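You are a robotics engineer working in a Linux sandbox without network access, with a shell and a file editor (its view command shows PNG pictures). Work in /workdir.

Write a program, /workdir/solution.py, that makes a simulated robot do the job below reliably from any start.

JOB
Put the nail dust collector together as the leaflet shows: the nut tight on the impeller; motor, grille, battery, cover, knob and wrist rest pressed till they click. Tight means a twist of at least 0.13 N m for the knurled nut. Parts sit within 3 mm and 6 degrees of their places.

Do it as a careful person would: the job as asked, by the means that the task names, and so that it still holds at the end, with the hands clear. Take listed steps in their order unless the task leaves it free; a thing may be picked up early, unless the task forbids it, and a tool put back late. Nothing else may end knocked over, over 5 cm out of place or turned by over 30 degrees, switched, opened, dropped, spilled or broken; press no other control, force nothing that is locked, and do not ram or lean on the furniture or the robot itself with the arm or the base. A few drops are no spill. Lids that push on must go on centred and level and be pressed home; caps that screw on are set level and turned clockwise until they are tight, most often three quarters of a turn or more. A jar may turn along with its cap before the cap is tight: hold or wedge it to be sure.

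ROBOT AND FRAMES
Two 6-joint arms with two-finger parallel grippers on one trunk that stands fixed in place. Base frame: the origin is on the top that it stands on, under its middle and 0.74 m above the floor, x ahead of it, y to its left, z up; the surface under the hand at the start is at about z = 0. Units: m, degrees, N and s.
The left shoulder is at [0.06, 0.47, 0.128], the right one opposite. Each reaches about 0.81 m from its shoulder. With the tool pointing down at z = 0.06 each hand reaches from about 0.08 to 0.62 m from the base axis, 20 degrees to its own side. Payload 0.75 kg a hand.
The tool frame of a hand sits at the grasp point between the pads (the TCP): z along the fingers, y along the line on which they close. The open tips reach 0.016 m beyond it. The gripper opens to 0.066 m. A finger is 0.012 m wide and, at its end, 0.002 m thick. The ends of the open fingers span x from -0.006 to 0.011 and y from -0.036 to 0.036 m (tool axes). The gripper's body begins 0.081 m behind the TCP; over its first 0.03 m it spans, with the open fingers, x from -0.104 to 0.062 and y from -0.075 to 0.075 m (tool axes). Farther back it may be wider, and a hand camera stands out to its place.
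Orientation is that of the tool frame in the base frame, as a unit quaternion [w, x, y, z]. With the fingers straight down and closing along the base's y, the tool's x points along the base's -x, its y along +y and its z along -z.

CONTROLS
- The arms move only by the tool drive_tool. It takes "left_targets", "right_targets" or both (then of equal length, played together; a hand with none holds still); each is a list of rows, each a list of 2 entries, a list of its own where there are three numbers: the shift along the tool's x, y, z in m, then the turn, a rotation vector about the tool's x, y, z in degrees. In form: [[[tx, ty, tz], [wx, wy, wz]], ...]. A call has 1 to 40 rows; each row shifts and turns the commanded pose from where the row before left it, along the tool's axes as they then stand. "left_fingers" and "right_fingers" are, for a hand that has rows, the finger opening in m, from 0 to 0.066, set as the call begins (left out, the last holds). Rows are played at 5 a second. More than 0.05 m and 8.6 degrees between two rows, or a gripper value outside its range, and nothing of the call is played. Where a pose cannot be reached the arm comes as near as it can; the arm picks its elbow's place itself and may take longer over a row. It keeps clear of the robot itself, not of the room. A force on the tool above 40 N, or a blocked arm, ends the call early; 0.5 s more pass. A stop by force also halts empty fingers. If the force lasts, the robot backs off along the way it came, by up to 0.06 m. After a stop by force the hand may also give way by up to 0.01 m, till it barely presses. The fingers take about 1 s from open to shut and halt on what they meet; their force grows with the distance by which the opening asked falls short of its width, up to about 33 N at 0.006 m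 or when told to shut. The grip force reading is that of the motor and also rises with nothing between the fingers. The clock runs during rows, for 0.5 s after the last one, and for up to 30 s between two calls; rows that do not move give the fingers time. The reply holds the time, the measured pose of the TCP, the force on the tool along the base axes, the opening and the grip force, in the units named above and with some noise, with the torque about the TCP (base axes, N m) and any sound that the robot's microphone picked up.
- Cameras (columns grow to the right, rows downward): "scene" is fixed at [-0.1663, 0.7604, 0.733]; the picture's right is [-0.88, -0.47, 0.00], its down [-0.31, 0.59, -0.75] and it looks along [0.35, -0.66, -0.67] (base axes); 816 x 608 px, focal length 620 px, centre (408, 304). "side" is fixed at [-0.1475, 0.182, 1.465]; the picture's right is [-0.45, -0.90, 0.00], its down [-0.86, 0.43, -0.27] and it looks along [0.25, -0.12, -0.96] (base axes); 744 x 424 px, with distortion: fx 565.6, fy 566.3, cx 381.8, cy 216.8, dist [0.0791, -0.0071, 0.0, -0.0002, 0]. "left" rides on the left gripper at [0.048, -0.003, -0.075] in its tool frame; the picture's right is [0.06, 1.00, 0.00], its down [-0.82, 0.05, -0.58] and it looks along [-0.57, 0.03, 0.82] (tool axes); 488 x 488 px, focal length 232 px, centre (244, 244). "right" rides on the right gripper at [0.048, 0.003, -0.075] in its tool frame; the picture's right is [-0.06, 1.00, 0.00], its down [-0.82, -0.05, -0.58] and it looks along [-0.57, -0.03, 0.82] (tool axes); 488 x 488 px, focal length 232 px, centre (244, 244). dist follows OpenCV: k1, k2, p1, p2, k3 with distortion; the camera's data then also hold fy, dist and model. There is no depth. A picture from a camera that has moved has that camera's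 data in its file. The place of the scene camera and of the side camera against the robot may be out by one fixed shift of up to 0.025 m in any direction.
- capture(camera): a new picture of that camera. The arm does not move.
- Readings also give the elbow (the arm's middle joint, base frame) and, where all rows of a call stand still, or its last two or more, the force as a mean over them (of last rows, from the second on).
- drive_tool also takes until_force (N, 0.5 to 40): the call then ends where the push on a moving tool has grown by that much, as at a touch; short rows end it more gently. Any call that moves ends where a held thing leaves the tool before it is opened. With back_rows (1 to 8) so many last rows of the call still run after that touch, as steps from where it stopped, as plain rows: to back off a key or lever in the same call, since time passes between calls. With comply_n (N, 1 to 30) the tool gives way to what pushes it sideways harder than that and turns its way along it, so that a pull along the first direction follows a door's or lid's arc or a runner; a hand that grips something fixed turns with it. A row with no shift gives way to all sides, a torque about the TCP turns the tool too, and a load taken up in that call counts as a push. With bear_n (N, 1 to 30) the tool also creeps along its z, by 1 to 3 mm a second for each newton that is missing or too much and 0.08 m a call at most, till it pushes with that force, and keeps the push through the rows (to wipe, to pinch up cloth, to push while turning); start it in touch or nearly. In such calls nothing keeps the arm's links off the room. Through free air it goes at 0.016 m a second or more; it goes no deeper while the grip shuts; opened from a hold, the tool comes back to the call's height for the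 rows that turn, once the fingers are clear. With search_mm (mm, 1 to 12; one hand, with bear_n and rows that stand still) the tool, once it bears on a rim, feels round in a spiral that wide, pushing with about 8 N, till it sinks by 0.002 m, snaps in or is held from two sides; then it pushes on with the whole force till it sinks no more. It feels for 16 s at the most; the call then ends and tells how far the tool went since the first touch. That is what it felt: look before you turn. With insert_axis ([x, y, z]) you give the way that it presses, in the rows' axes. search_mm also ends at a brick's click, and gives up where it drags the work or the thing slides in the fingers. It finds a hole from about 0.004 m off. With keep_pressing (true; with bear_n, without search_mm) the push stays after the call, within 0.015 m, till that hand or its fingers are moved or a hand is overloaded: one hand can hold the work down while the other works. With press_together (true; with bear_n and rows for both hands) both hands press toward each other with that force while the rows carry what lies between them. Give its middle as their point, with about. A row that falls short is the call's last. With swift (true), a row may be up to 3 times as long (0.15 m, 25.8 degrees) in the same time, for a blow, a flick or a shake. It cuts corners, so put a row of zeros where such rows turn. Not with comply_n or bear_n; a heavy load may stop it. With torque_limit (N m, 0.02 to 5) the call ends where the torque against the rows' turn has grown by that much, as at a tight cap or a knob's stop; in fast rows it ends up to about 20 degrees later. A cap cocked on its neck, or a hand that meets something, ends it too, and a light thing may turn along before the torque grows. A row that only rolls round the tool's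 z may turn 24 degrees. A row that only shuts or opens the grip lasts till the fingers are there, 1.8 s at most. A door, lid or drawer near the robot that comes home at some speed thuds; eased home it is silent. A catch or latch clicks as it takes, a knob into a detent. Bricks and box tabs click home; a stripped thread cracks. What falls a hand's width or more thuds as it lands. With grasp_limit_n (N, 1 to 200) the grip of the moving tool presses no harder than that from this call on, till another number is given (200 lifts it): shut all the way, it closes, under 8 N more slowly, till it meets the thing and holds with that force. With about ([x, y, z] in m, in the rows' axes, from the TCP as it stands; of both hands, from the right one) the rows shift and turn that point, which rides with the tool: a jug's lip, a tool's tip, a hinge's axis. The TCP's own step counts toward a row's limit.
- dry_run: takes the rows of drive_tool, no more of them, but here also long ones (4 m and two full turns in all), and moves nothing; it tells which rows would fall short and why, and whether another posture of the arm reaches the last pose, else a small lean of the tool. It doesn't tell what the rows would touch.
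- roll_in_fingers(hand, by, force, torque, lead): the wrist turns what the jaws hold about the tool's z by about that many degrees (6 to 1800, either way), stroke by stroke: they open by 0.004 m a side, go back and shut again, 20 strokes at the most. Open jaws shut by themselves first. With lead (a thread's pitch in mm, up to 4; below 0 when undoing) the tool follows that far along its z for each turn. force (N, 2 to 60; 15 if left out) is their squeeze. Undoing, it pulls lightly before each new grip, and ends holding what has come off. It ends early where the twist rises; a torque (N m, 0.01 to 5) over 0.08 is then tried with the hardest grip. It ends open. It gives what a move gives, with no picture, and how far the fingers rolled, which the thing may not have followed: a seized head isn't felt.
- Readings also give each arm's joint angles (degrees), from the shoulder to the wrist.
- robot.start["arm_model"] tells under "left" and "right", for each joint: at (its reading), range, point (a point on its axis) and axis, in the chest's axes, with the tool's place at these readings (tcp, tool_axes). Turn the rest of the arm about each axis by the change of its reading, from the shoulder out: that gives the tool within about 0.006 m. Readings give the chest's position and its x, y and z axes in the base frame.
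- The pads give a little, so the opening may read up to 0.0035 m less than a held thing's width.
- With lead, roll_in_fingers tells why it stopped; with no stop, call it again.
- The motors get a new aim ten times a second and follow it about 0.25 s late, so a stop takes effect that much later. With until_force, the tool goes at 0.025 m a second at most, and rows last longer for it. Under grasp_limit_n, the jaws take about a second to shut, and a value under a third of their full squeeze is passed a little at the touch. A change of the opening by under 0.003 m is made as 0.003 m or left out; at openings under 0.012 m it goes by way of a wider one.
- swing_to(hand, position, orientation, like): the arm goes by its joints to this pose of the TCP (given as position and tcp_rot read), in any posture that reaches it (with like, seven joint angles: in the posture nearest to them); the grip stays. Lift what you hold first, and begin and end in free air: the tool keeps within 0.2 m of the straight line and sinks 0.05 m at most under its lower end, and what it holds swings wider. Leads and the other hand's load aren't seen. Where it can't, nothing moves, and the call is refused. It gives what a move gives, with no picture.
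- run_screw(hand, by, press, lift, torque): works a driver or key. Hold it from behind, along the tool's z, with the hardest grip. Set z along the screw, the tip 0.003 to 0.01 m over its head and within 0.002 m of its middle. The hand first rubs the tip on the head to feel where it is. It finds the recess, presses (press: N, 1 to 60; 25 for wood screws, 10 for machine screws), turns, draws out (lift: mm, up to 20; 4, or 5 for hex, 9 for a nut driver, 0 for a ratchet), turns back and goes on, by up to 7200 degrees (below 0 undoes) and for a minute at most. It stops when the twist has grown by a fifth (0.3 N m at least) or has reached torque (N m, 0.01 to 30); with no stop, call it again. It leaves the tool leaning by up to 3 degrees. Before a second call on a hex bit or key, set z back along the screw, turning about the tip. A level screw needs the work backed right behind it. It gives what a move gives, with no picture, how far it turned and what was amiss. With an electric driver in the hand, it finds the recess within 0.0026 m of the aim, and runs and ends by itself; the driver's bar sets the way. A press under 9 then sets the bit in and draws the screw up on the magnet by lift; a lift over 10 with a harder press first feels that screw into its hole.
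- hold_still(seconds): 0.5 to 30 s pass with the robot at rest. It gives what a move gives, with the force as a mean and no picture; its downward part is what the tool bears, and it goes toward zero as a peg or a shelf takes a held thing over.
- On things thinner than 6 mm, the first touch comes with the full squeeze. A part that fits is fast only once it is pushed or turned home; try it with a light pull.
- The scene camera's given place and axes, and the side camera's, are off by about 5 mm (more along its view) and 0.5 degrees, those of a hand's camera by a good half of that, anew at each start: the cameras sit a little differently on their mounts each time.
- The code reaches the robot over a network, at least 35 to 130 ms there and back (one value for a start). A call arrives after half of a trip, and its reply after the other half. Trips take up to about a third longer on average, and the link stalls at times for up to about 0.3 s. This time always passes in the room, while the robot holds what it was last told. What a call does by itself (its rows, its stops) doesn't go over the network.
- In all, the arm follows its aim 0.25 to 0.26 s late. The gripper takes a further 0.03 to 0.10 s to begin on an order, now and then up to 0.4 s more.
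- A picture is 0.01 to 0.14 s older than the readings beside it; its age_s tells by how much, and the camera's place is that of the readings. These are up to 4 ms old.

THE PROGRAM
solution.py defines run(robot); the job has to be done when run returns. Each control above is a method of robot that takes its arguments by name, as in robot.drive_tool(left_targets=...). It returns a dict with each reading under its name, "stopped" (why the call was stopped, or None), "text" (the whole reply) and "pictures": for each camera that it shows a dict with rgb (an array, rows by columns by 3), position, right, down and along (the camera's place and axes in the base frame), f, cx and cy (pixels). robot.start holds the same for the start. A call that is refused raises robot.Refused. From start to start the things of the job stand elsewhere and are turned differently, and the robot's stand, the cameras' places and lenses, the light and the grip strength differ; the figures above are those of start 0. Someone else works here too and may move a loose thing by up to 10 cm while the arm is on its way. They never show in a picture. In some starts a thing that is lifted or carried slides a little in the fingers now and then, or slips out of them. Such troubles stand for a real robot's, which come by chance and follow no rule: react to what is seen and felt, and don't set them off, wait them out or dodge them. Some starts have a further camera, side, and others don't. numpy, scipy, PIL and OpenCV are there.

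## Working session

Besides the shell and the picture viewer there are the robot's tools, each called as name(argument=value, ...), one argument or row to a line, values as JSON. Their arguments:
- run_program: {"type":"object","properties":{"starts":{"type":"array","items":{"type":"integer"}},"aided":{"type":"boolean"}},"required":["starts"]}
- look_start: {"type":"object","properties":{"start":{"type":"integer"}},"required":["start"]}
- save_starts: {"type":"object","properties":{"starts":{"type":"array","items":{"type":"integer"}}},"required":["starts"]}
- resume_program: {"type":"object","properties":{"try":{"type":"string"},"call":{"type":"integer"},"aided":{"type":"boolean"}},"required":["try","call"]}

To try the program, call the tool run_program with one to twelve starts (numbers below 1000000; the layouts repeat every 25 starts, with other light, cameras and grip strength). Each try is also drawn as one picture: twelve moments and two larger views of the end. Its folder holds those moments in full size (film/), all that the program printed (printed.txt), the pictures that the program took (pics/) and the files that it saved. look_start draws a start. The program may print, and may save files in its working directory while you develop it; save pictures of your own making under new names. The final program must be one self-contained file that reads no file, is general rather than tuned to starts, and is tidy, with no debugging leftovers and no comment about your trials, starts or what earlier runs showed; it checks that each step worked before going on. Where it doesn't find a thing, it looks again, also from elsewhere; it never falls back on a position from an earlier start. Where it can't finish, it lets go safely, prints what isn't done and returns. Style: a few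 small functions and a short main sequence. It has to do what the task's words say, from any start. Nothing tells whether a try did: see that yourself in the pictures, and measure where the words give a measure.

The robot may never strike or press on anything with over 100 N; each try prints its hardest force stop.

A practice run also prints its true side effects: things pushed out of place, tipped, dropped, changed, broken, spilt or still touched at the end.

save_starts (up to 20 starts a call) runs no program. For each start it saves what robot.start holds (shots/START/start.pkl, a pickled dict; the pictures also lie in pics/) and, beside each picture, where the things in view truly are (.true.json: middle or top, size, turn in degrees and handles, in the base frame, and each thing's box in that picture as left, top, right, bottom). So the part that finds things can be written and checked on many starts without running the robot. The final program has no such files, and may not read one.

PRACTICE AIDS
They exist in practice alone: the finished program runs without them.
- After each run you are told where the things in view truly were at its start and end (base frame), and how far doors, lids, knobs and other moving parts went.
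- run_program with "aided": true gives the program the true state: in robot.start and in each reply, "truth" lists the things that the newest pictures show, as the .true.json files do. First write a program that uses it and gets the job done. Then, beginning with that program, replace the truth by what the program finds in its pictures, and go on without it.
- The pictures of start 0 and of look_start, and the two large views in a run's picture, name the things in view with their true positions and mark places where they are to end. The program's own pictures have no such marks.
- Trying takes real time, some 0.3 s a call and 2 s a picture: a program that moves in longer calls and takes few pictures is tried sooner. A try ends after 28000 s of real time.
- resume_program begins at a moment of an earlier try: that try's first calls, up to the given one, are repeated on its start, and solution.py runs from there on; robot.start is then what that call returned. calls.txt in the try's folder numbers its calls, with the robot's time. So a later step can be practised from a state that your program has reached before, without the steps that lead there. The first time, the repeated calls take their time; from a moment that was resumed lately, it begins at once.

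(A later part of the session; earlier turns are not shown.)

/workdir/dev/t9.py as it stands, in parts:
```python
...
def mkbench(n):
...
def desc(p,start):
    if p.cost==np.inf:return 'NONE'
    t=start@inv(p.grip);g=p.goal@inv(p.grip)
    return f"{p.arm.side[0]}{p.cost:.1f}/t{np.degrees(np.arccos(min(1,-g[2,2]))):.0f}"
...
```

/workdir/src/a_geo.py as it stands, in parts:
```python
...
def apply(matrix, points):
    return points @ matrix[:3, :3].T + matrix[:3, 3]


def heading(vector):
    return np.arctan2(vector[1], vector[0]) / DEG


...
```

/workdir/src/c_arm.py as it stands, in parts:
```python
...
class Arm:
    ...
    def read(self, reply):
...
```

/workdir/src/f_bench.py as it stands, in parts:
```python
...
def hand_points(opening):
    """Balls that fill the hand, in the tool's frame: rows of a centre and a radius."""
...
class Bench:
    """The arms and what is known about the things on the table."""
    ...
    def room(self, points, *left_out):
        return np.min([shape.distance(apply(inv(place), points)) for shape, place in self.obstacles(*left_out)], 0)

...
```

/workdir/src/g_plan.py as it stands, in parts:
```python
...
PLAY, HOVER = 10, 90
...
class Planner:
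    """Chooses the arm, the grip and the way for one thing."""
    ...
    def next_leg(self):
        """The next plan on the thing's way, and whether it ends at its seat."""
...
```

```bash
cd /workdir; cat src/h_work.py src/i_fit.py; cat dev/hook.py dev/mk.sh
```

```text
# ---------------------------------------------------------------- handling

def measure(bench, thing, view, shift, degrees):
    """Corrects the place of a loose thing from a picture; tells whether it is there."""
    (lie, frame), tilt = thing.footing(), degrees
    if not thing.aloft():
        frame, tilt = at(z=frame[2, 3]) @ level(frame), 0.3
    slack = spread((shift, shift, shift / 2), (tilt, tilt, degrees))
    place, match = fit_lie(view, thing, lie, frame, slack, bench.obstacles(thing.name))
    note("measure", name=thing.name, place=place, prior=thing.place, match=match)  #dev
    if match > 0.42:
        thing.place = place
    return match > 0.42


def watch_load(arm, view):
    """Checks that the hand still holds its load and learns how that lies in it."""
    thing, frame = arm.load, view.tool @ at(2.5, 0, 12)
    if arm.opening < thing.width - 6:
        arm.lose()
    body = inv(frame) @ view.tool @ arm.grip
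    place, match = fit(view, thing.shape, frame, spread((1.5, 0.4, 1.5), (0.6, 1.5, 1.5)), body)
    if match < 0.6:
        wider = fit(view, thing.shape, frame, spread((3, 0.5, 3), (1, 4, 3)), body)
        place, match = wider if wider[1] > match + 0.1 else (place, match)
    note("load", name=arm.load.name, grip=inv(view.tool) @ place, prior=arm.grip, match=match, opening=arm.opening)  #dev
    if match < 0.33:
        raise Failure("it lies askew in the fingers")
    arm.grip = inv(view.tool) @ place


def watch_housing(bench, view, seat):
    """Measures the housing's pose as it seems from this hand, unless the load hides it."""
    housing, arm, centre = bench.housing, view.arm, at(*seat[:2, 3], 60)
    others = bench.obstacles("housing", "leaflet", arm.load and arm.load.name)[1:]
    others += [(arm.load.shape, view.tool @ arm.grip)] if arm.load else []
    shown = len(view.visible(housing.shape, housing.place, others))
    for least, slack in ((35, spread(2.5, (0.7, 0.7, 1.5))), (70, spread((6, 6, 3), (0.7, 0.7, 3)))):
        if shown < least:
            note("hidden", shown=shown)  #dev
            return
        place, match = fit(view, housing.shape, level(housing.place) @ centre, slack, inv(centre), others, 0.1)
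        note("housing", place=place, prior=housing.place, match=match, shown=shown)  #dev
        if match > 0.5:
            housing.place, bench.lost = place, False
            return
    bench.lost = True
    raise Failure("the housing is not where it was")


def search(bench, thing):
    """Looks over the table and into the housing, from other places each time, till that and the thing are found."""
    housing = bench.housing
    while thing.place is None or bench.lost:
        if bench.searches == 8:
            raise GiveUp("the housing is lost" if bench.lost else "it is nowhere to be seen")
        bench.searches += 1
        shift = bench.searches % 3
        say("\nSEARCH")  #dev
        views = [view for arm in bench.arms for view in bench.scan(arm, shift)]
        found = locate(views, housing, TABLE, [FIXTURES])
        if found.match > 0.4:
            housing.place = level(found.place)
        bench.take_stock(views)
        if thing.place is None or bench.lost:
            near = [view for arm in bench.arms for view in bench.behold(arm, GAZES[shift:shift + 2])]
            for view in near:
                with suppress(Failure):
                    watch_housing(bench, view, at())
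        if thing.place is None:
            thing.place = locate(near, thing, (housing.place[:2, 3], (160, 160)), bench.obstacles(), range(11, 85, 9)).place
            if thing.place is not None and sum(measure(bench, thing, view, 3, 3) for view in near) < 2:
                thing.place = None


def approach(bench, thing):
    """Brings a hand over the thing; gives the plan for it and whether that ends at its seat."""
    for _ in range(5):
        search(bench, thing)
        planned = thing.place
        plan, last = Planner(bench, thing).next_leg()
        bench.make_way(plan.arm)
        bench.travel(plan.arm, plan.arm.posture(thing.place @ inv(plan.grip) @ at(z=-HOVER)), OPEN)
        view = plan.arm.look()
        if not measure(bench, thing, view, 4, 4):
            found = locate([view], thing, (thing.place[:2, 3], (140, 140)), bench.obstacles(thing.name))
            thing.place = found.place if found.sure > 0.12 else None
        elif norm(gap(planned, thing.place) / spread(9, 9)) < 1:
            return plan, last
    raise Failure("it does not stay where it is seen")


def pick(bench, thing, plan):
    """Takes the thing, with a look before each step, and lifts it."""
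    arm, top = plan.arm, apply(thing.place, thing.shape.edges[:, :3])[:, 2].max()
    tool = thing.place @ inv(plan.grip)
    bench.shunned.append(tool)
    back = at(z=(top + 10 - apply(tool, TIPS * Z)[2]) / tool[2, 2])
    arm.straight(tool @ back, opening=thing.width + PLAY)
    if not measure(bench, thing, arm.look(), 2, 2):
        raise Failure("it has been moved")
    tool = thing.place @ inv(plan.grip)
    tool = at(z=max(0, 1.8 - apply(tool, TIPS * Z)[2])) @ tool
    arm.settle(tool @ back, 1.0)
    arm.straight(tool, 8)
    arm.sink_to(apply(tool, TIPS * Z)[2])
    if not measure(bench, thing, arm.look(), 1.5, 1.5):
        raise Failure("it has been moved")
    grip = inv(arm.tool) @ thing.place
    note("pick", name=thing.name, err=gap(arm.tool, tool), tool=arm.tool)  #dev
    arm.fingers(0)
    arm.load, arm.grip = thing, at(0, -apply(grip, thing.grip * Z)[1], 0) @ grip
    watch_load(arm, arm.look())
    bench.shunned.pop()
    rise(arm)
    watch_load(arm, arm.look())


def rise(arm):
    """Lifts the hand straight up till it, or its load, is at the height for carrying, or as far as it reaches."""
    height = (arm.tool @ (arm.grip if arm.load else at(z=TIPS + 25)))[2, 3]
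    for lift in np.arange(CARRY - height, 5, -10):
        if arm.posture(at(z=lift) @ arm.tool) is not None:
            return arm.straight(at(z=lift) @ arm.tool, 15)


def carry(bench, plan, opening=None):
    bench.make_way(plan.arm)
    bench.travel(plan.arm, plan.arm.posture(at(z=CARRY - plan.goal[2, 3]) @ plan.goal @ inv(plan.grip)), opening)


def let_go(arm):
    arm.load = None
    arm.fingers(arm.opening + PLAY + 2)


def set_down(plan):
    arm, thing = plan.arm, plan.arm.load
    foot = apply(plan.goal, thing.shape.edges[:, :3])[:, 2].min()
    arm.straight(at(z=20 - foot) @ plan.goal @ inv(arm.grip), 20)
    arm.straight(at(z=-1 - foot) @ plan.goal @ inv(arm.grip), 8, learn=0)
    thing.place = level(plan.goal) if plan.goal[2, 2] > 0.5 else plan.goal
    let_go(arm)
    arm.straight(arm.tool @ at(z=-HOVER), 20)


# ---------------------------------------------------------------- fitting

ORDER = "motor impeller nut filter grille battery cover knob rest".split()
LOOSE = "impeller", "filter"
STROKE, SNUG, TIGHT = 45, 0.1, 0.2


def way_from(bench, arm, seat):
    return gap(bench.housing.place @ seat, arm.tool @ arm.grip)[:3]


def watch(bench, arm, seat):
    """Looks at the load and the housing; gives the load's way from this pose in the housing."""
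    view = arm.look()
    watch_load(arm, view)
    watch_housing(bench, view, seat)
    return way_from(bench, arm, seat)


def tap(bench, arm, mouth, spot):
    """Lowers the load onto its guide, so far off the mouth; gives where it stops."""
    for _ in range(2):
        watch(bench, arm, mouth)
        if not arm.settle(at(*spot) @ bench.housing.place @ mouth, 0.5, arm.grip, 5):
            break
    arm.dip(way_from(bench, arm, mouth)[2] - spot[2] + 7)
    return watch(bench, arm, mouth)


def gauge(bench, arm, mouth):
    """Sets the load down beside the middle of its guide, and gives how far the camera misjudges its place."""
    ray = (arm.tool @ arm.mount - arm.tool @ arm.grip)[:3, 3]
    error = tap(bench, arm, mouth, 4 * arm.tool[:3, 1])[2] * ray / ray[2]
    say("gauge", error.round(1))  #dev
    arm.dip(-7)
    return error


def slides_in(bench, arm, seat):
    """Lowers a load that seems to have entered its guide; tells whether it follows."""
    thing = arm.load
    if thing.name != "nut":
        arm.straight(at(z=-2 - way_from(bench, arm, seat)[2]) @ arm.tool, 6, learn=0)
    return thing.name == "nut" or way_from(bench, arm, seat)[2] < max(thing.entry - 4, 6)


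def enter(bench, arm, seat):
    """Tries the load on its guide at one spot after another, and then feels round for it."""
    thing, spots = arm.load, np.random.default_rng(0).normal(0, (0.8, 0.8, 0), (400, 3))
    mouth = seat @ at(z=thing.entry)
    watch(bench, arm, mouth)
    arm.settle(bench.housing.place @ mouth, 1.5, arm.grip, 11)
    error = gauge(bench, arm, mouth) if thing.name == "nut" else np.zeros(3)
    for _ in range(4 if thing.clicks else 7):
        spot = spots[np.exp(-2 * norm(spots[:, None] - spots, axis=2) ** 2).sum(1).argmax()]
        way = tap(bench, arm, mouth, spot + error) - error
        note("tap", name=arm.load.name, way=way, spot=spot, force=arm.force)  #dev
        say("tap", way.round(1))  #dev
        if way[2] < -2 and slides_in(bench, arm, seat):
            return
        spots = spots[norm((spots - way)[:, :2], axis=1) > 0.6]
        arm.dip(-7)
    arm.settle(at(*error) @ bench.housing.place @ mouth, 0.5, arm.grip, 5)
    arm.feel_round(6)
    press(bench, arm, thing)
    say("search")  #dev
    clicked = thing.clicks and not bench.click_due(thing)
    if not clicked and not (watch(bench, arm, mouth)[2] - error[2] < -2 and slides_in(bench, arm, seat)):
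        bench.lost = True
        raise Failure("it does not go in")


def press(bench, arm, thing):
    """Pushes harder and harder till the snap is heard."""
    for force in (18, 27, 35):
        if bench.click_due(thing):
            with suppress(Failure):
                arm.push(force)
            say("p", force)  #dev


def tighten(arm, idle):
    """Turns on in small steps; tells whether the twist, beyond the joint's idle reading, has come up to TIGHT."""
    arm.fingers(0)
    twists = [0] * 4
    while len(twists) < 28 and np.mean(twists[-4:]) < TIGHT:
        arm.play([arm.rolled(arm.aim, 1.5 * len(twists) - 4 - STROKE)], rest=0)
        twists.append(arm.torque - idle)
    say("tighten", np.round(twists[4:], 2), round(idle, 2), round(arm.opening, 1))  #dev
    return np.mean(twists[-4:]) >= TIGHT or np.mean(twists[-8:]) > 0.8 * TIGHT


def screw(bench, arm, nut, drop):
    """Runs the nut down, with the hand this much lower than it is, and tightens it where the strokes stall.

    The strokes are short and the fingers close across the arm, where it gives easily: so they do not prise the motor out.
    """
    height, home, idle = arm.tool[2, 3] - drop, arm.aim, []
    down, lead = np.linalg.solve(arm.levers(at()), np.r_[-Z, 0, 0, 0]), arm.lead(5)
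    for stroke in range(36):
        aims = np.linspace(arm.aim, arm.rolled(home, STROKE), 13) + np.outer(np.sin(np.linspace(0, np.pi, 13)), lead)
        free = arm.play(aims[1:], rest=0, torque_limit=SNUG)
        idle += [arm.torque] if free else []
        say("%.0f" % (arm.tool[2, 3] - height), *["STALL"] * (not free), *["POP"] * bench.click_due(nut))  #dev
        if bench.click_due(nut):
            arm.fingers(0)
            press(bench, arm, nut)
        arm.play([arm.aim, arm.aim, arm.rolled(home, -STROKE)], rest=0, opening=nut.width + PLAY)
        home = home + down * np.clip(0.4 * (arm.tool[2, 3] - height), -2, 2)
        arm.fingers(nut.width - 4.5)
        if arm.opening < nut.width - 3:
            raise Failure("the fingers find no hold on it")
        if (stroke > 28 or not free) and tighten(arm, np.median(idle or SNUG)):
            bench.tight = True
            return
    raise GiveUp("it does not come tight")


def insert(bench, thing, plan):
    arm, seat = plan.arm, inv(level(bench.housing.place)) @ plan.goal
    checkpoint(bench, "over " + thing.name, goal=plan.goal, side=arm.side)  #dev
    enter(bench, arm, seat)
    bench.fitted[thing.name], arm.load = seat, None
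    if thing.name == "nut":
        screw(bench, arm, thing, 5.5)
    press(bench, arm, thing)
    let_go(arm)
    rise(arm)


def revisit(bench, thing):
    """Looks from over its seat whether the thing lies there; gives the hand that looked and its hold on the thing."""
    search(bench, thing)
    seat = bench.fitted[thing.name]
    plan = Planner(bench, thing).seat(level(bench.housing.place) @ seat)
    if plan.arm is None:
        raise GiveUp("no hand can get at it")
    carry(bench, plan._replace(goal=level(bench.housing.place) @ seat), OPEN)
    view = plan.arm.look()
    watch_housing(bench, view, seat)
    goal = bench.housing.place @ seat
    place, match = fit(view, thing.shape, goal, spread((1.5, 1.5, 2.5), 1.5), others=bench.obstacles(thing.name))
    way = gap(goal, place)
    note("after", name=thing.name, seat=seat, way=way, match=match, place=place)  #dev
    say("seen", way[:3].round(1), round(norm(way[3:]) / DEG), round(match, 2))  #dev
    if match < 0.3 or norm(way[:2]) > 4 or way[2] > (4 if thing.name in LOOSE else 9):
        del bench.fitted[thing.name]
        thing.place = place if match > 0.42 else None
        raise Failure("it does not sit in its place")
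    return plan.arm, goal @ inv(plan.grip)


def secure(bench, thing):
    """Sees to it that a thing which has been put in its seat lies flat there, is tight or has clicked."""
    if thing.name in LOOSE:
        revisit(bench, thing)
    if thing.name == "nut" and not bench.tight:
        arm, hold = revisit(bench, thing)
        arm.fingers(thing.width + PLAY)
        arm.settle(hold, 0.6, over=20)
        arm.dip(20)
        screw(bench, arm, thing, 0)
        let_go(arm)
        rise(arm)
    for force in (8, 25, 25):
        if bench.click_due(thing):
            arm, hold = revisit(bench, thing)
            arm.fingers(12)
            arm.settle(hold, 1.0, over=38)
            arm.feel_round(force)
            press(bench, arm, thing)
            say("poke", gap(hold, arm.tool)[:3].round(1))  #dev
            rise(arm)
    if bench.click_due(thing):
        raise GiveUp("it does not click")
    say(*[arm.heard for arm in bench.arms])  #dev
    for arm in bench.arms:
        arm.heard = ""


def back_off(bench, way_out):
    """Brings the hands out into the open and a load back onto the table."""
    for arm in bench.arms:
        if arm.load is None and arm.squeeze > 5:
            let_go(arm)
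        rise(arm)
        if arm.load:
            carry(bench, way_out)
            set_down(way_out)


def install(bench, thing):
    """Takes the thing to its seat leg by leg, and begins anew when a step fails."""
    way_out, trouble = None, False
    for _ in range(10):
        try:
            if trouble:
                back_off(bench, way_out)
                trouble = False
            if thing.name in bench.fitted:
                return secure(bench, thing)
            checkpoint(bench, thing.name)  #dev
            plan, last = approach(bench, thing)
            say("\n" + thing.name, plan.arm.side[0], round(plan.cost, 1), "" if last else "via", round(plan.arm.reply["time"]))  #dev
            way_out = plan._replace(goal=thing.place) if last else plan
            pick(bench, thing, plan)
            carry(bench, plan)
            if last:
                insert(bench, thing, plan)
            else:
                watch_load(plan.arm, plan.arm.look())
                set_down(plan)
        except Failure as failure:
            print(f"Trouble with the {thing.name}: {failure}.")
            trouble = True
    raise GiveUp("all tries failed")


def run(robot):
    bench, left = Bench(robot), list(ORDER)
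    try:
        bench.get_bearings()
        note("cal", o=[a.offset for a in bench.arms], m=[a.mount for a in bench.arms], H=bench.housing.place)  #dev
        while left:
            install(bench, bench.things[left[0]])
            left.pop(0)
    except (Failure, GiveUp, robot.Refused) as failure:
        print(f"Not done: {', '.join(left)} ({failure}).")
    for arm in bench.arms:
        with suppress(Failure, robot.Refused):
            arm.fingers(arm.opening + PLAY)
            rise(arm)
            bench.park(arm)


# ======== development wrapper (not part of the final program)
import pickle, os, time as _time, traceback, ctypes, resource
np.set_printoptions(precision=2, suppress=True, linewidth=170)
cv2.setNumThreads(1)
    for _n in ('openblas_set_num_threads', 'scipy_openblas_set_num_threads64_', 'scipy_openblas_set_num_threads'):
        with suppress(Exception): getattr(ctypes.CDLL(_l), _n)(1)
class Enough(BaseException): pass
OUT, COUNT, LAST, MARKS = [None], [0], [None], []
def log(*x): pickle.dump(x, OUT[0]); OUT[0].flush()
class Logged:
    def __init__(s, robot):
        s._r = robot; s.start = LAST[0] = robot.start; s.Refused = robot.Refused; log('start', {}, robot.start)
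    def __getattr__(s, name):
        def call(**kw):
            if COUNT[0] > 900 or LAST[0]['time'] > 2100: raise Enough()
            r = getattr(s._r, name)(**kw); log(name, kw, r); COUNT[0] += 1
            if 'time' in r: LAST[0] = r
            return r
        return call
def note(tag, **kw): log('note', dict(tag=tag, **kw), None)
_run = run
def run(robot):
    t = _time.process_time(); OUT[0] = open('log.pkl', 'wb')
    try: _run(Logged(robot))
    except (Exception, Enough): print(*[l[:110] for l in traceback.format_exc().split('\n') if 'File' in l][1:], traceback.format_exc().split('\n')[-2], sep='\n')
    finally: print('\ncalls', COUNT[0], 'time', round(LAST[0]['time']), 'cpu', round(_time.process_time() - t), 'MB', resource.getrusage(0).ru_maxrss // 1000)
def checkpoint(b, tag, **kw):
    arms = [{**{k: getattr(a, k) for k in ('mount', 'offset', 'bias', 'aim', 'q', 'hue', 'grip', 'opening', 'force', 'heard')}, 'load': a.load and a.load.name} for a in b.arms]
    MARKS.append(pickle.loads(pickle.dumps(dict(tag=tag, call=COUNT[0], time=LAST[0]['time'], arms=arms, places={k: t.place for k, t in b.things.items()}, fitted=b.fitted, kw=kw))))
    pickle.dump((None, MARKS), open('marks.pkl', 'wb')); open('marks.txt', 'a').write(f"{COUNT[0]} {tag}\n")
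def say(*a): print(*[str(x).replace('  ', ' ').replace('[ ', '[') for x in a], end='; ')
#!/bin/bash
# usage: mk.sh file... : builds solution.py from src + extra + hook
cd /workdir; cat "$@" dev/hook.py > solution.py; python -c "import ast;ast.parse(open('solution.py').read())"; wc -l solution.py
```

```bash
cd /workdir; cat dev/t9.py; cat dev/pa.txt | tail -n +9; diff <(cat src_021/f_bench.py) src/f_bench.py
```

```text
exec(open('/workdir/dev/off.py').read())
def mkbench(n):
    r=Stub();r.start=pickle.load(open(f'/workdir/shots/{n}/start.pkl','rb'));b=Bench(r);T=truth(n)
    for k,t in b.things.items():
        c,yaw=T[k]
        if k=='housing':t.place=at(c[0],c[1],0,yaw+90)
        elif k=='leaflet':t.place=at(c[0],c[1],0,yaw+90)@at(-96)
        elif k=='motor':t.place=at(c[0],c[1],0,yaw+MY)@at(-8)@t.lies[0].poses[POSE]
        elif k in('battery','cover'):t.place=at(c[0],c[1],0,yaw+90)
        else:t.place=at(c[0],c[1],0,yaw)
    return b
MY=0;POSE=int(os.environ.get("POSE",0))
def desc(p,start):
    if p.cost==np.inf:return 'NONE'
    t=start@inv(p.grip);g=p.goal@inv(p.grip)
    return f"{p.arm.side[0]}{p.cost:.1f}/t{np.degrees(np.arccos(min(1,-g[2,2]))):.0f}"
if __name__=='__main__':
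  for n in map(int,sys.argv[1:]):
    b=mkbench(n);out=[];t0=time.time()
    for name in 'motor impeller nut filter grille battery cover knob rest'.split():
        t=b.things[name];s=name[:3]+':'
        for k in range(3):
            try:p,fin=Planner(b,t).next_leg()
            except GiveUp:s+='NONE';break
            s+=desc(p,t.place)
            if fin:break
            s+=f'>({p.goal[0,3]:.0f},{p.goal[1,3]:.0f})';t.place=level(p.goal) if p.goal[2,2]>.5 else p.goal
        out.append(s);b.fitted[name]=t.seat
    print(n,' '.join(out),f'{time.time()-t0:.0f}s',flush=True)
8 mot:r9.2/t37>(115,-175)r4.7/t0 imp:l0.1/t0 nut:r2.6/t0 fil:l0.0/t0 gri:l0.1/t0 bat:r0.6/t0 cov:r0.7/t0 kno:r0.0/t0 res:r1.3/t12 25s
9 mot:r7.7/t37>(290,-250)r5.0/t0 imp:l0.1/t0 nut:r2.9/t0 fil:l0.0/t0 gri:l0.1/t0 bat:r0.8/t0 cov:r1.4/t0 kno:r0.1/t0 res:r2.1/t12 27s
33c33,34
<         self.fitted, self.shunned, self.lost = {}, [], False
---
>         self.fitted, self.shunned, self.searches = {}, [], 0
>         self.lost = self.tight = False
46a48,50
>     def room(self, points, *left_out):
>         return np.min([shape.distance(apply(inv(place), points)) for shape, place in self.obstacles(*left_out)], 0)
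> 
48c52
<         """For each pose of the tool and each of these balls on it, how far it keeps from the obstacles."""
---
>         """For each pose of the tool and each of these balls on it, how far it keeps from the obstacles and the table."""
50,51c54
<         gaps = [shape.distance(apply(inv(place), points)) for shape, place in self.obstacles(*left_out)]
<         return np.min(gaps, 0) - balls[:, 3]
---
>         return np.minimum(self.room(points, *left_out), points[..., 2]) - balls[:, 3]
76,79c79,80
<         def room(path):
<             tools = [arm.forward(q + arm.offset) for q in path]
<             floor = [(apply(tool, balls[:, :3])[:, 2] - balls[:, 3]).min() for tool in tools]
<             gaps = np.minimum(self.clearance(tools, balls, arm.load and arm.load.name).min(1), floor)
---
>         def margin(path):
>             gaps = self.clearance([arm.forward(q + arm.offset) for q in path], balls, arm.load and arm.load.name).min(1)
90c91
<         arm.follow(max(paths, key=room), opening=opening)
---
>         arm.follow(max(paths, key=margin), opening=opening)
179c180
<             thing.place = found.place if found.sure > 0.08 else None
---
>             thing.place = found.place if found.sure > 0.06 else None
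```

```bash
cd /workdir; pkill -f t9.py; cat > dev/t46.py <<'EOF'
exec(open('/workdir/dev/t9.py').read().split("if __name__")[0])
n=int(sys.argv[1])
for floor in (1,0):
    if not floor:
        Bench.clearance=lambda self,tools,balls,*lo: self.room(np.array([apply(tool, balls[:, :3]) for tool in tools]),*lo)-balls[:,3]
    b=mkbench(n);t=b.things['motor']
    p,fin=Planner(b,t).next_leg()
    print(desc(p,t.place),p.goal[:3,3], t.place[:3,3], heading(t.place[:,2]))
    for pl in (t.place,p.goal):
        tool=pl@inv(p.grip); balls=hand_points(t.width+PLAY)
        pts=apply(tool,balls[:,:3]); g=pts[:,2]-balls[:,3]
        print(' tool z',tool[:3,2].round(2),'floor',g.min().round(1),g[balls[:,3]>6].min().round(1),'room',(b.room(pts,'motor')-balls[:,3]).min().round(1))
EOF
python dev/t46.py 4
```

```text
r14.7/t50 [  90.   -200.      7.76] [  92.65 -353.     16.4 ] 89.0
 tool z [-0.   -0.27 -0.96] floor 8.6 37.9 room 3.2
 tool z [-0.66 -0.38 -0.64] floor 3.4 22.1 room 17.4
r8.2/t50 [  90.   -200.      3.87] [  92.65 -353.     16.4 ] 89.0
 tool z [-0.01 -0.51 -0.86] floor 8.6 31.2 room 8.6
 tool z [ 0.66 -0.38 -0.64] floor 0.0 18.7 room 26.3
```

```bash
cd /workdir; python - <<'EOF'
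import re
p='src/f_bench.py';s=open(p).read()
s=s.replace("return np.minimum(self.room(points, *left_out), points[..., 2]) - balls[:, 3]","return np.minimum(self.room(points, *left_out), points[..., 2] + 2) - balls[:, 3]")
open(p,'w').write(s)
EOF
dev/mk.sh src/[a-i]*.py; python dev/t9.py 4 7; python dev/names.py solution.py
```

```text
1531 solution.py
4 mot:r8.2/t50>(90,-200)r5.0/t12 imp:l0.1/t0 nut:r2.9/t0 fil:l0.0/t0 gri:l0.1/t0 bat:r1.0/t0 cov:r0.5/t0 kno:r1.4/t12 res:r1.2/t12 12s
7 mot:r9.3/t37>(265,-275)r4.5/t0 imp:l1.7/t12 nut:r2.3/t0 fil:r1.7/t12 gri:l1.8/t12 bat:r0.7/t0 cov:r0.8/t0 kno:r0.0/t0 res:r0.1/t0 18s
unused local .0 in genexpr
unused local corners in leaflet_shape
unused local inner in filter_shape
unused local bar in filter_shape
unused local .0 in genexpr
unused local .0 in genexpr
unused local .0 in genexpr
unused local self in ramp
unused local start in straight
unused local step in dip
unused local step in nudge
unused local lead in push
unused local self in profile
unused local .0 in genexpr
unused local .0 in genexpr
unused local .0 in genexpr
unused local .0 in genexpr
unused local .0 in genexpr
unused local .0 in genexpr
unused local opening in hand_points
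unused local robot in __init__
unused local left_out in obstacles
unused local .0 in genexpr
unused local points in room
unused local self in station
unused local agreed in learn_arms
unused local enough in learn_arms
unused local .0 in genexpr
unused local .0 in genexpr
unused local .0 in genexpr
unused local start in best
unused local grips in best
unused local extra in best
unused local .0 in genexpr
unused local tips in carry
unused local spot in move
unused local spot in tip
unused local foot in tip
unused local .0 in genexpr
unused local shift in search
unused local .0 in genexpr
unused globals ['os']
unused methods ['__getattr__']
long lines [230, 267, 831, 1468, 1525, 1526, 1528, 1529]
```

run_program(
  starts=[4,5,7,9,11,3],
  aided=true,
)

```text
start 4: the program ran to its end; ended at 1083 s after 518 calls; force stops 0; side effects: none; picture: runs/022_start4/film.png
truly, at the start (base frame, m): fan impeller middle [0.226, 0.255, 0.006], turned -94.0 degrees; pleated filter middle [-0.036, 0.271, 0.013], turned -37.0 degrees; fan motor middle [0.093, -0.333, 0.015], turned 89.0 degrees; knurled nut middle [0.082, -0.102, 0.005], turned 161.0 degrees; intake grille middle [0.256, 0.433, 0.009], turned 25.0 degrees; battery pack middle [0.006, -0.273, 0.021], turned -72.0 degrees; battery cover middle [0.187, -0.216, 0.008], turned 5.0 degrees; fan knob middle [-0.094, -0.042, 0.008], turned 54.0 degrees; wrist rest middle [0.375, -0.237, 0.013], turned -173.0 degrees; dust collector housing middle [0.16, 0.05, 0.041], turned -90.0 degrees; dust collector leaflet middle [0.496, 0.127, 0.133], turned -94.0 degrees
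truly, at the end (base frame, m): fan impeller middle [0.138, 0.078, 0.03], turned -128.0 degrees; pleated filter middle [0.138, 0.078, 0.061], turned 91.0 degrees; fan motor middle [0.138, 0.079, 0.026], turned -178.0 degrees; knurled nut middle [0.138, 0.079, 0.041], turned 133.0 degrees; intake grille middle [0.138, 0.079, 0.072], turned 1.0 degrees; battery pack middle [0.158, -0.022, 0.061], turned -89.0 degrees; battery cover middle [0.158, -0.022, 0.078], turned -90.0 degrees; fan knob middle [0.091, -0.023, 0.078], turned -44.0 degrees; wrist rest middle [0.23, 0.05, 0.083], turned -89.0 degrees; dust collector leaflet middle [0.496, 0.127, 0.133], turned -94.0 degrees

motor r 8.1 via 146; 
motor r 5.0  187; tap [-0.4 -1. -1.6]; tap [0.1 -0.6 -1.3]; tap [-0.6 0.3 -1.7]; tap [-0. -0. -2.3]; p 18;  snap; 
impeller l 0.3  283; tap [-0.5 0.9 -8.1]; seen [-0.2 -0.4 -1.6] 1 0.71;  ; 
nut r 3.0  344; gauge [0.5 1.3 -2.7]; tap [-0.1 -0.5 -4. ]; 5; 2; -1; -1; 2; -0; -2; -2; -2; -1; -0; 2; 1; 0; -3; -1 STALL; tighten [-0.02 0.  -0.04 -0.02 0.  0.  -0.01 -0.03 -0.02 -0.01 -0.03 -0.02 0.  -0.03 -0.04 -0.03 -0.03 0.  0.02 0.01 -0.01 0.  -0.01 0.03] 0.1 22.5; -6; -2; -2; -0; 2; 1; 1; 2; 3 STALL; tighten [0.17 0.16 0.21 0.18 0.2 0.2 0.26] 0.09 22.4;  ; 
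filter l 0.3  707; tap [-0.2 0.6 -6.4]; seen [-0.2 -0.6 -1. ] 2 0.73;  ; 
grille l 0.1  758; tap [0.1 0.4 -4.9]; p 18; p 27; snap ; 
battery r 1.0  832; tap [-1.4 0.3 -6.8]; p 18;  snap; 
cover r 0.5  878; tap [-0.6 -0.2 -7.8]; p 18;  snap; 
knob r 1.4  937; tap [-0.1 -0.5 -8.3]; p 18;  snap; 
rest r 1.2  985; tap [-0.1 0.1 0. ]; tap [0.1 0. 0.2]; tap [-0.4 -0.4 0.2]; tap [0.1 1.2 0.2]; p 18; p 27; search;  snap; 
calls 518 time 1083 cpu 108 MB 372

start 5: the program ran to its end; ended at 1160 s after 552 calls; force stops 2, the hardest at 43 N; side effects: none; picture: runs/022_start5/film.png
truly, at the start (base frame, m): fan impeller middle [0.368, 0.201, 0.006], turned 155.0 degrees; pleated filter middle [0.076, 0.159, 0.013], turned -49.0 degrees; fan motor middle [0.202, -0.275, 0.015], turned 168.0 degrees; knurled nut middle [0.408, -0.278, 0.005], turned -69.0 degrees; intake grille middle [0.286, 0.436, 0.009], turned 98.0 degrees; battery pack middle [0.485, 0.014, 0.021], turned -12.0 degrees; battery cover middle [0.353, -0.2, 0.008], turned 178.0 degrees; fan knob middle [0.492, -0.151, 0.008], turned 7.0 degrees; wrist rest middle [0.493, -0.275, 0.013], turned 108.0 degrees; dust collector housing middle [0.31, 0.0, 0.041], turned -90.0 degrees; dust collector leaflet middle [0.658, 0.057, 0.133], turned -89.0 degrees
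truly, at the end (base frame, m): fan impeller middle [0.29, 0.03, 0.03], turned 45.0 degrees; pleated filter middle [0.289, 0.031, 0.061], turned -90.0 degrees; fan motor middle [0.29, 0.03, 0.026], turned 88.0 degrees; knurled nut middle [0.29, 0.03, 0.04], turned -49.0 degrees; intake grille middle [0.29, 0.03, 0.072], turned 0.0 degrees; battery pack middle [0.308, -0.071, 0.062], turned -90.0 degrees; battery cover middle [0.308, -0.071, 0.078], turned 90.0 degrees; fan knob middle [0.241, -0.071, 0.078], turned 38.0 degrees; wrist rest middle [0.381, 0.0, 0.083], turned 90.0 degrees

motor r 8.4 via 144; 
motor r 4.9  178; tap [0.6 0.1 -3.2]; p 18;  snap; 
impeller l 0.3  232; tap [0.4 0.2 -5.1]; seen [0.3 -0.4 -1.8] 0 0.62;  ; 
nut r 2.8  289; gauge [0.7 1.1 -2.6]; tap [-0.4 -0.6 -3.8]; 6 POP; p 18; p 27; p 35; -7; -4; -2 POP; p 18; p 27; p 35; 1 POP; p 18; p 27; p 35; -1 POP; p 18; p 27; p 35; 0 POP; p 18; p 27; p 35; 2 POP; p 18; p 27; p 35; -1; 2 POP; p 18; p 27; p 35; -1; 1 POP; p 18; p 27; p 35; 1 POP; p 18; p 27; p 35; 0 POP; p 18; p 27; p 35; -0; 1; 1; 1; 1; 2; 2; 1; 1; 0; 0 STALL; Trouble with the nut: the fingers find no hold on it.
seen [0.1 -0.2 -0.7] 0 0.39; -7; -6 STALL; tighten [0.18 0.17 0.1  0.16 0.12 -0.02 0.09 0.11 0.1  0.18 0.2  0.22 0.15 0.25] 0.09 22.6; popsnap popsnappopsnappopsnappopsnappopsnap; 
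filter l 0.2  738; tap [-0. -2.2 -5.3]; seen [-1.1 -3.4 4.2] 3 0.52; Trouble with the filter: it does not sit in its place.

filter l 0.0 via 785; 
filter l 0.0  817; tap [-0.4 -0.2 -6.3]; seen [0.1 -0.6 -1.2] 1 0.75;  ; 
grille l 0.1  866; tap [-0.1 1.2 -3.8]; p 18; p 27; snap ; 
battery r 4.8  934; tap [0.6 -0.5 -6.9]; p 18;  snap; 
cover r 0.4  1000; tap [-0.1 0.6 -5.9]; p 18;  snap; 
knob r 0.2  1056; tap [0.1 0. -6.2]; p 18;  snap; 
rest r 2.4  1116; tap [-0.1 0.7 -2.6]; p 18;  snap; 
calls 552 time 1160 cpu 115 MB 371

start 7: the program ran to its end; ended at 1186 s after 558 calls; force stops 0; side effects: none; picture: runs/022_start7/film.png
truly, at the start (base frame, m): fan impeller middle [0.446, 0.09, 0.006], turned -85.0 degrees; pleated filter middle [0.14, 0.102, 0.013], turned 96.0 degrees; fan motor middle [0.467, -0.178, 0.015], turned -38.0 degrees; knurled nut middle [0.442, -0.439, 0.005], turned 48.0 degrees; intake grille middle [0.302, 0.328, 0.009], turned 73.0 degrees; battery pack middle [0.308, -0.515, 0.021], turned 174.0 degrees; battery cover middle [0.061, -0.258, 0.008], turned 87.0 degrees; fan knob middle [0.137, -0.324, 0.008], turned 179.0 degrees; wrist rest middle [0.31, -0.337, 0.013], turned 17.0 degrees; dust collector housing middle [0.31, -0.1, 0.041], turned -90.0 degrees; dust collector leaflet middle [0.627, -0.163, 0.133], turned -93.0 degrees
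truly, at the end (base frame, m): fan impeller middle [0.291, -0.07, 0.03], turned -179.0 degrees; pleated filter middle [0.29, -0.071, 0.061], turned 90.0 degrees; fan motor middle [0.29, -0.07, 0.026], turned -1.0 degrees; knurled nut middle [0.29, -0.07, 0.041], turned 79.0 degrees; intake grille middle [0.29, -0.07, 0.072], turned 0.0 degrees; battery pack middle [0.309, -0.171, 0.061], turned -90.0 degrees; battery cover middle [0.308, -0.171, 0.078], turned -90.0 degrees; fan knob middle [0.241, -0.171, 0.078], turned 148.0 degrees; wrist rest middle [0.381, -0.1, 0.083], turned 90.0 degrees; dust collector housing middle [0.31, -0.1, 0.041], turned -90.0 degrees

motor r 8.6 via 145; 
motor r 4.4  189; tap [-0.5 -0.4 -3.1]; p 18;  snap; 
impeller l 1.8  237; tap [-0.1 -0.5 -4.6]; seen [0.5 -0.2 -2. ] 0 0.7;  ; 
nut r 2.5  304; gauge [0.7 0.9 -2.4]; tap [-0.4 -0.8 -3.2]; 5 POP; p 18; p 27; p 35; -2 POP; p 18; p 27; -6; -4 POP; p 18; p 27; p 35; -3 POP; p 18; p 27; p 35; -2 STALL; tighten [-0.01 0.  -0.03 -0.02 -0.03 0.  -0.05 0.02 -0.01 0.  0.  0.01 -0.02 -0.06 0.  0.  -0.03 -0.03 0.01 -0.01 -0.04 0.03 -0.02 0.02] 0.09 22.4; 4 POP; p 18; p 27; p 35; 2 POP; p 18; p 27; p 35; 3 POP; p 18; p 27; p 35; 1 POP; p 18; p 27; p 35; 1 POP; p 18; p 27; p 35; 1 POP; p 18; p 27; p 35; 1 POP; p 18; p 27; p 35; 0 POP; p 18; p 27; p 35; 0 POP; p 18; p 27; p 35; 0 POP; p 18; p 27; -0; 0; 1; 1; 2 POP; p 18; 1; 1; 1; 1; 0 STALL; tighten [0.2 0.16 0.13 0.08 0.07 0.12 0.1 0.22 0.18 0.21 0.2 ] 0.08 22.4;  popsnappopsnappopsnappopsnappopsnappopsnappopsnappopsnappopsnap; 
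filter r 1.3  768; tap [0.3 -0.5 -6.6]; seen [0.6 0.6 -1. ] 1 0.78;  ; 
grille l 1.7  815; tap [0.8 -3.3 -2.1]; p 18; p 27; p 35; seen [0.6 -3.2 1.8] 3 0.84; p 18; p 27; poke [-1.4 0.4 8.4];  snap; 
battery r 0.8  968; tap [-1.3 -0.6 -5.8]; p 18;  snap; 
cover r 0.7  1019; tap [-0.6 -0.2 -7.1]; p 18;  snap; 
knob r 0.0  1072; tap [-0.1 -0.2 -6.6]; p 18; p 27;  snap; 
rest r 0.1  1119; tap [-0.3 -1.2 0.1]; tap [-1.8 0.7 -7. ]; p 18;  snap; 
calls 558 time 1186 cpu 107 MB 371

start 9: the program ran to its end; ended at 1126 s after 531 calls; force stops 0; side effects: none; picture: runs/022_start9/film.png
truly, at the start (base frame, m): fan impeller middle [0.332, 0.257, 0.006], turned -119.0 degrees; pleated filter middle [0.11, 0.169, 0.013], turned -168.0 degrees; fan motor middle [0.474, -0.093, 0.015], turned -123.0 degrees; knurled nut middle [0.228, -0.159, 0.005], turned -44.0 degrees; intake grille middle [0.285, 0.5, 0.009], turned -148.0 degrees; battery pack middle [0.221, -0.329, 0.021], turned 48.0 degrees; battery cover middle [0.35, -0.172, 0.008], turned -107.0 degrees; fan knob middle [0.015, -0.139, 0.008], turned -116.0 degrees; wrist rest middle [0.391, -0.32, 0.013], turned -99.0 degrees; dust collector housing middle [0.31, 0.0, 0.041], turned -90.0 degrees; dust collector leaflet middle [0.645, 0.095, 0.133], turned -89.0 degrees
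truly, at the end (base frame, m): fan impeller middle [0.288, 0.028, 0.03], turned -76.0 degrees; pleated filter middle [0.288, 0.028, 0.061], turned -89.0 degrees; fan motor middle [0.288, 0.028, 0.026], turned 89.0 degrees; knurled nut middle [0.288, 0.028, 0.041], turned -71.0 degrees; intake grille middle [0.288, 0.028, 0.072], turned -179.0 degrees; battery pack middle [0.308, -0.072, 0.061], turned 91.0 degrees; battery cover middle [0.308, -0.072, 0.078], turned -89.0 degrees; fan knob middle [0.241, -0.073, 0.078], turned 169.0 degrees; wrist rest middle [0.38, 0.0, 0.083], turned -89.0 degrees

motor r 7.7 via 141; 
motor r 5.0  176; tap [0.5 -0.3 -3.4]; p 18;  snap; 
impeller l 0.3  262; tap [-0.3 0.9 -8.3]; seen [0.2 -0.4 -1.9] 0 0.7;  ; 
nut r 2.6  317; gauge [0.6 0.8 -1.7]; tap [-0.2 -0.7 -3.7]; 5; -2; -2; -2; -0; -2; -1; 0; -2; -2; -1; -2; -1; -2; -2; -2; -1; -2; -1; -2; -1; 2; -1; 2; 3 STALL; tighten [0.08 0.14 0.19 0.12 0.16 0.18 0.19 0.02 0.05 0.24 0.22 0.2 0.26] 0.1 22.4; p 18;  popsnap; 
filter l 0.1  676; tap [0.6 -0.1 0.4]; tap [-1.8 -0.5 -6.3]; seen [-0.1 -0.5 -1. ] 2 0.72;  ; 
grille l 0.1  755; tap [-0.7 0.5 -3.7]; p 18; p 27; snap ; 
battery r 0.8  810; tap [-1.7 -0.3 -4.9]; p 18;  snap; 
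cover r 1.5  867; Trouble with the cover: it has been moved.

cover r 0.6  888; tap [-0.4 -0.5 -7. ]; p 18;  snap; 
knob r 0.1  937; tap [0.1 0.1 -6.9]; p 18;  snap; 
rest r 2.0  989; tap [1.4 1.5 -1.2]; tap [0.2 -0.1 -0.6]; tap [-0.7 0.3 -0.7]; tap [-0.5 -1.2 -0.9]; p 18; p 27; search;  snap; 
calls 531 time 1126 cpu 107 MB 371

start 11: the program ran to its end; ended at 1308 s after 589 calls; force stops 1, the hardest at 41 N; side effects: none; picture: runs/022_start11/film.png
truly, at the start (base frame, m): fan impeller middle [0.337, 0.238, 0.006], turned 49.0 degrees; pleated filter middle [0.085, 0.253, 0.013], turned 135.0 degrees; fan motor middle [0.32, -0.366, 0.015], turned 26.0 degrees; knurled nut middle [0.147, -0.276, 0.005], turned 122.0 degrees; intake grille middle [0.322, 0.434, 0.009], turned -67.0 degrees; battery pack middle [0.076, -0.223, 0.021], turned 72.0 degrees; battery cover middle [0.168, -0.353, 0.008], turned -144.0 degrees; fan knob middle [0.403, -0.06, 0.008], turned -163.0 degrees; wrist rest middle [0.29, -0.226, 0.013], turned 102.0 degrees; dust collector housing middle [0.21, 0.0, 0.041], turned -90.0 degrees; dust collector leaflet middle [0.554, 0.028, 0.133], turned -90.0 degrees
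truly, at the end (base frame, m): fan impeller middle [0.191, 0.032, 0.03], turned 15.0 degrees; pleated filter middle [0.191, 0.032, 0.061], turned 90.0 degrees; fan motor middle [0.191, 0.032, 0.026], turned -2.0 degrees; knurled nut middle [0.191, 0.032, 0.041], turned 79.0 degrees; intake grille middle [0.191, 0.032, 0.072], turned -90.0 degrees; battery pack middle [0.208, -0.069, 0.061], turned -90.0 degrees; battery cover middle [0.208, -0.069, 0.078], turned 89.0 degrees; fan knob middle [0.141, -0.069, 0.078], turned -135.0 degrees; wrist rest middle [0.282, 0.001, 0.083], turned 90.0 degrees

motor r 7.5 via 150; 
motor r 4.4  189; tap [1.5 0.9 -6.6]; p 18;  snap; 
impeller l 0.3  278; tap [-0.2 0.7 -7.1]; seen [0.1 -0.4 -1.6] 0 0.68;  ; 
nut r 2.2  348; gauge [0.5 1.5 -2.9]; tap [-0.3 -0.6 -4.1]; 5; -1; -1; -2; -2; -2; -2; -2; -1; -1; -0; -1 POP; p 18; p 27; p 35; 3 POP; p 18; p 27; p 35; 2 POP; p 18; p 27; p 35; 2; 2; 4 POP; p 18; 2; 3 POP; p 18; 1; 1; 1; 1; 1; -0 STALL; tighten [0.13 0.14 0.16 0.22 0.25 0.26] 0.1 22.5; p 18;  popsnappopsnappopsnappopsnappopsnappopsnap; 
filter l 0.1  719; tap [-0.9 1.1 -1.1]; tap [1. -1. -2.9]; seen [0.4 -3.8 2.9] 2 0.55;  ; 
grille l 0.1  771; Trouble with the grille: it slipped out of the fingers.

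SEARCH; 
grille l 0.0  855; tap [-0.1 -0.1 -0. ]; tap [0.  0.7 -4.9]; p 18; p 27; thudsnap ; 
battery r 0.9  951; tap [-0.7 -0.2 -7.6]; p 18; p 27; p 35; seen [-0.3 0.2 3. ] 2 0.92; poke [-0.8 -5. 10.2];  snap; 
cover r 4.1  1046; tap [-0.1 -0.8 -6.4]; p 18;  snap; 
knob r 0.2  1113; tap [-0.4 -1.2 -2.4]; p 18;  snap; 
rest r 0.5  1172; tap [-0.3 -0.7 -0. ]; tap [0. -0.1 0.3]; tap [-0.2 1.4 -0.1]; tap [-0.6 1.  0.3]; p 18; p 27; search;  snap; 
calls 589 time 1308 cpu 131 MB 374

start 3: the program ran to its end; ended at 1050 s after 476 calls; force stops 1, the hardest at 46 N; side effects: none; picture: runs/022_start3/film.png
truly, at the start (base frame, m): fan impeller middle [0.334, 0.3, 0.006], turned -1.0 degrees; pleated filter middle [0.085, 0.206, 0.013], turned -88.0 degrees; fan motor middle [0.141, -0.112, 0.015], turned 22.0 degrees; knurled nut middle [0.464, 0.025, 0.005], turned 128.0 degrees; intake grille middle [0.337, 0.495, 0.009], turned 74.0 degrees; battery pack middle [0.085, -0.034, 0.021], turned -8.0 degrees; battery cover middle [0.317, -0.239, 0.008], turned -41.0 degrees; fan knob middle [0.101, -0.223, 0.008], turned 29.0 degrees; wrist rest middle [0.421, -0.107, 0.013], turned 167.0 degrees; dust collector housing middle [0.31, 0.1, 0.041], turned -90.0 degrees; dust collector leaflet middle [0.654, 0.056, 0.133], turned -93.0 degrees
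truly, at the end (base frame, m): fan impeller middle [0.288, 0.126, 0.03], turned -111.0 degrees; pleated filter middle [0.288, 0.126, 0.061], turned -89.0 degrees; fan motor middle [0.288, 0.126, 0.026], turned 1.0 degrees; knurled nut middle [0.288, 0.126, 0.041], turned -33.0 degrees; intake grille middle [0.288, 0.126, 0.072], turned 1.0 degrees; battery pack middle [0.309, 0.026, 0.062], turned -89.0 degrees; battery cover middle [0.308, 0.026, 0.078], turned -89.0 degrees; fan knob middle [0.241, 0.024, 0.078], turned 30.0 degrees; wrist rest middle [0.38, 0.098, 0.083], turned -89.0 degrees

motor r 8.5 via 146; 
motor l 5.2  197; tap [-0.2 -1.5 -5.2]; p 18; snap ; 
impeller l 0.5  239; tap [-0.4 0.9 -7.9]; seen [0.4 -0.4 -1.9] 0 0.73;  ; 
nut l 5.5 via 303; 
nut l 2.2  333; gauge [0.6 -0.9 -2. ]; tap [-0.2 0.3 -4.1]; 5; 2; -0; -1 POP; p 18; p 27; p 35; -2 POP; p 18; p 27; -2; -2; -2 POP; p 18; p 27; p 35; -2; -1; -1; -1 POP; p 18; p 27; p 35; -2; -1 POP; p 18; p 27; p 35; -1 POP; p 18; p 27; p 35; -1; 0 POP; p 18; -0; 1 POP; p 18; 0; 0; 1 POP; p 18; 1 POP; p 18; 1 POP; p 18; 0 STALL; tighten [0.16 0.12 0.2 0.2 0.2 0.24] 0.08 22.3; popsnappopsnappopsnappopsnappopsnappopsnappopsnappopsnappopsnappopsnappopsnap ; 
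filter l 0.0  708; tap [-0.3 0.8 -5.4]; seen [0.2 -0.5 -1.2] 1 0.77;  ; 
grille l 0.0  748; tap [-0.8 0.6 -3.9]; p 18; p 27; snap ; 
battery r 5.3  799; tap [0.2 -0.3 -5.9]; p 18; p 27;  snap; 
cover r 1.8  859; tap [-0.2 -0.3 -5. ]; p 18;  snap; 
knob r 0.3  907; tap [0.3 -0.2 -5. ]; p 18;  snap; 
rest r 5.1  985; tap [-0.7 0.8 -3.2]; p 18; p 27;  snap; 
calls 476 time 1050 cpu 123 MB 374
```

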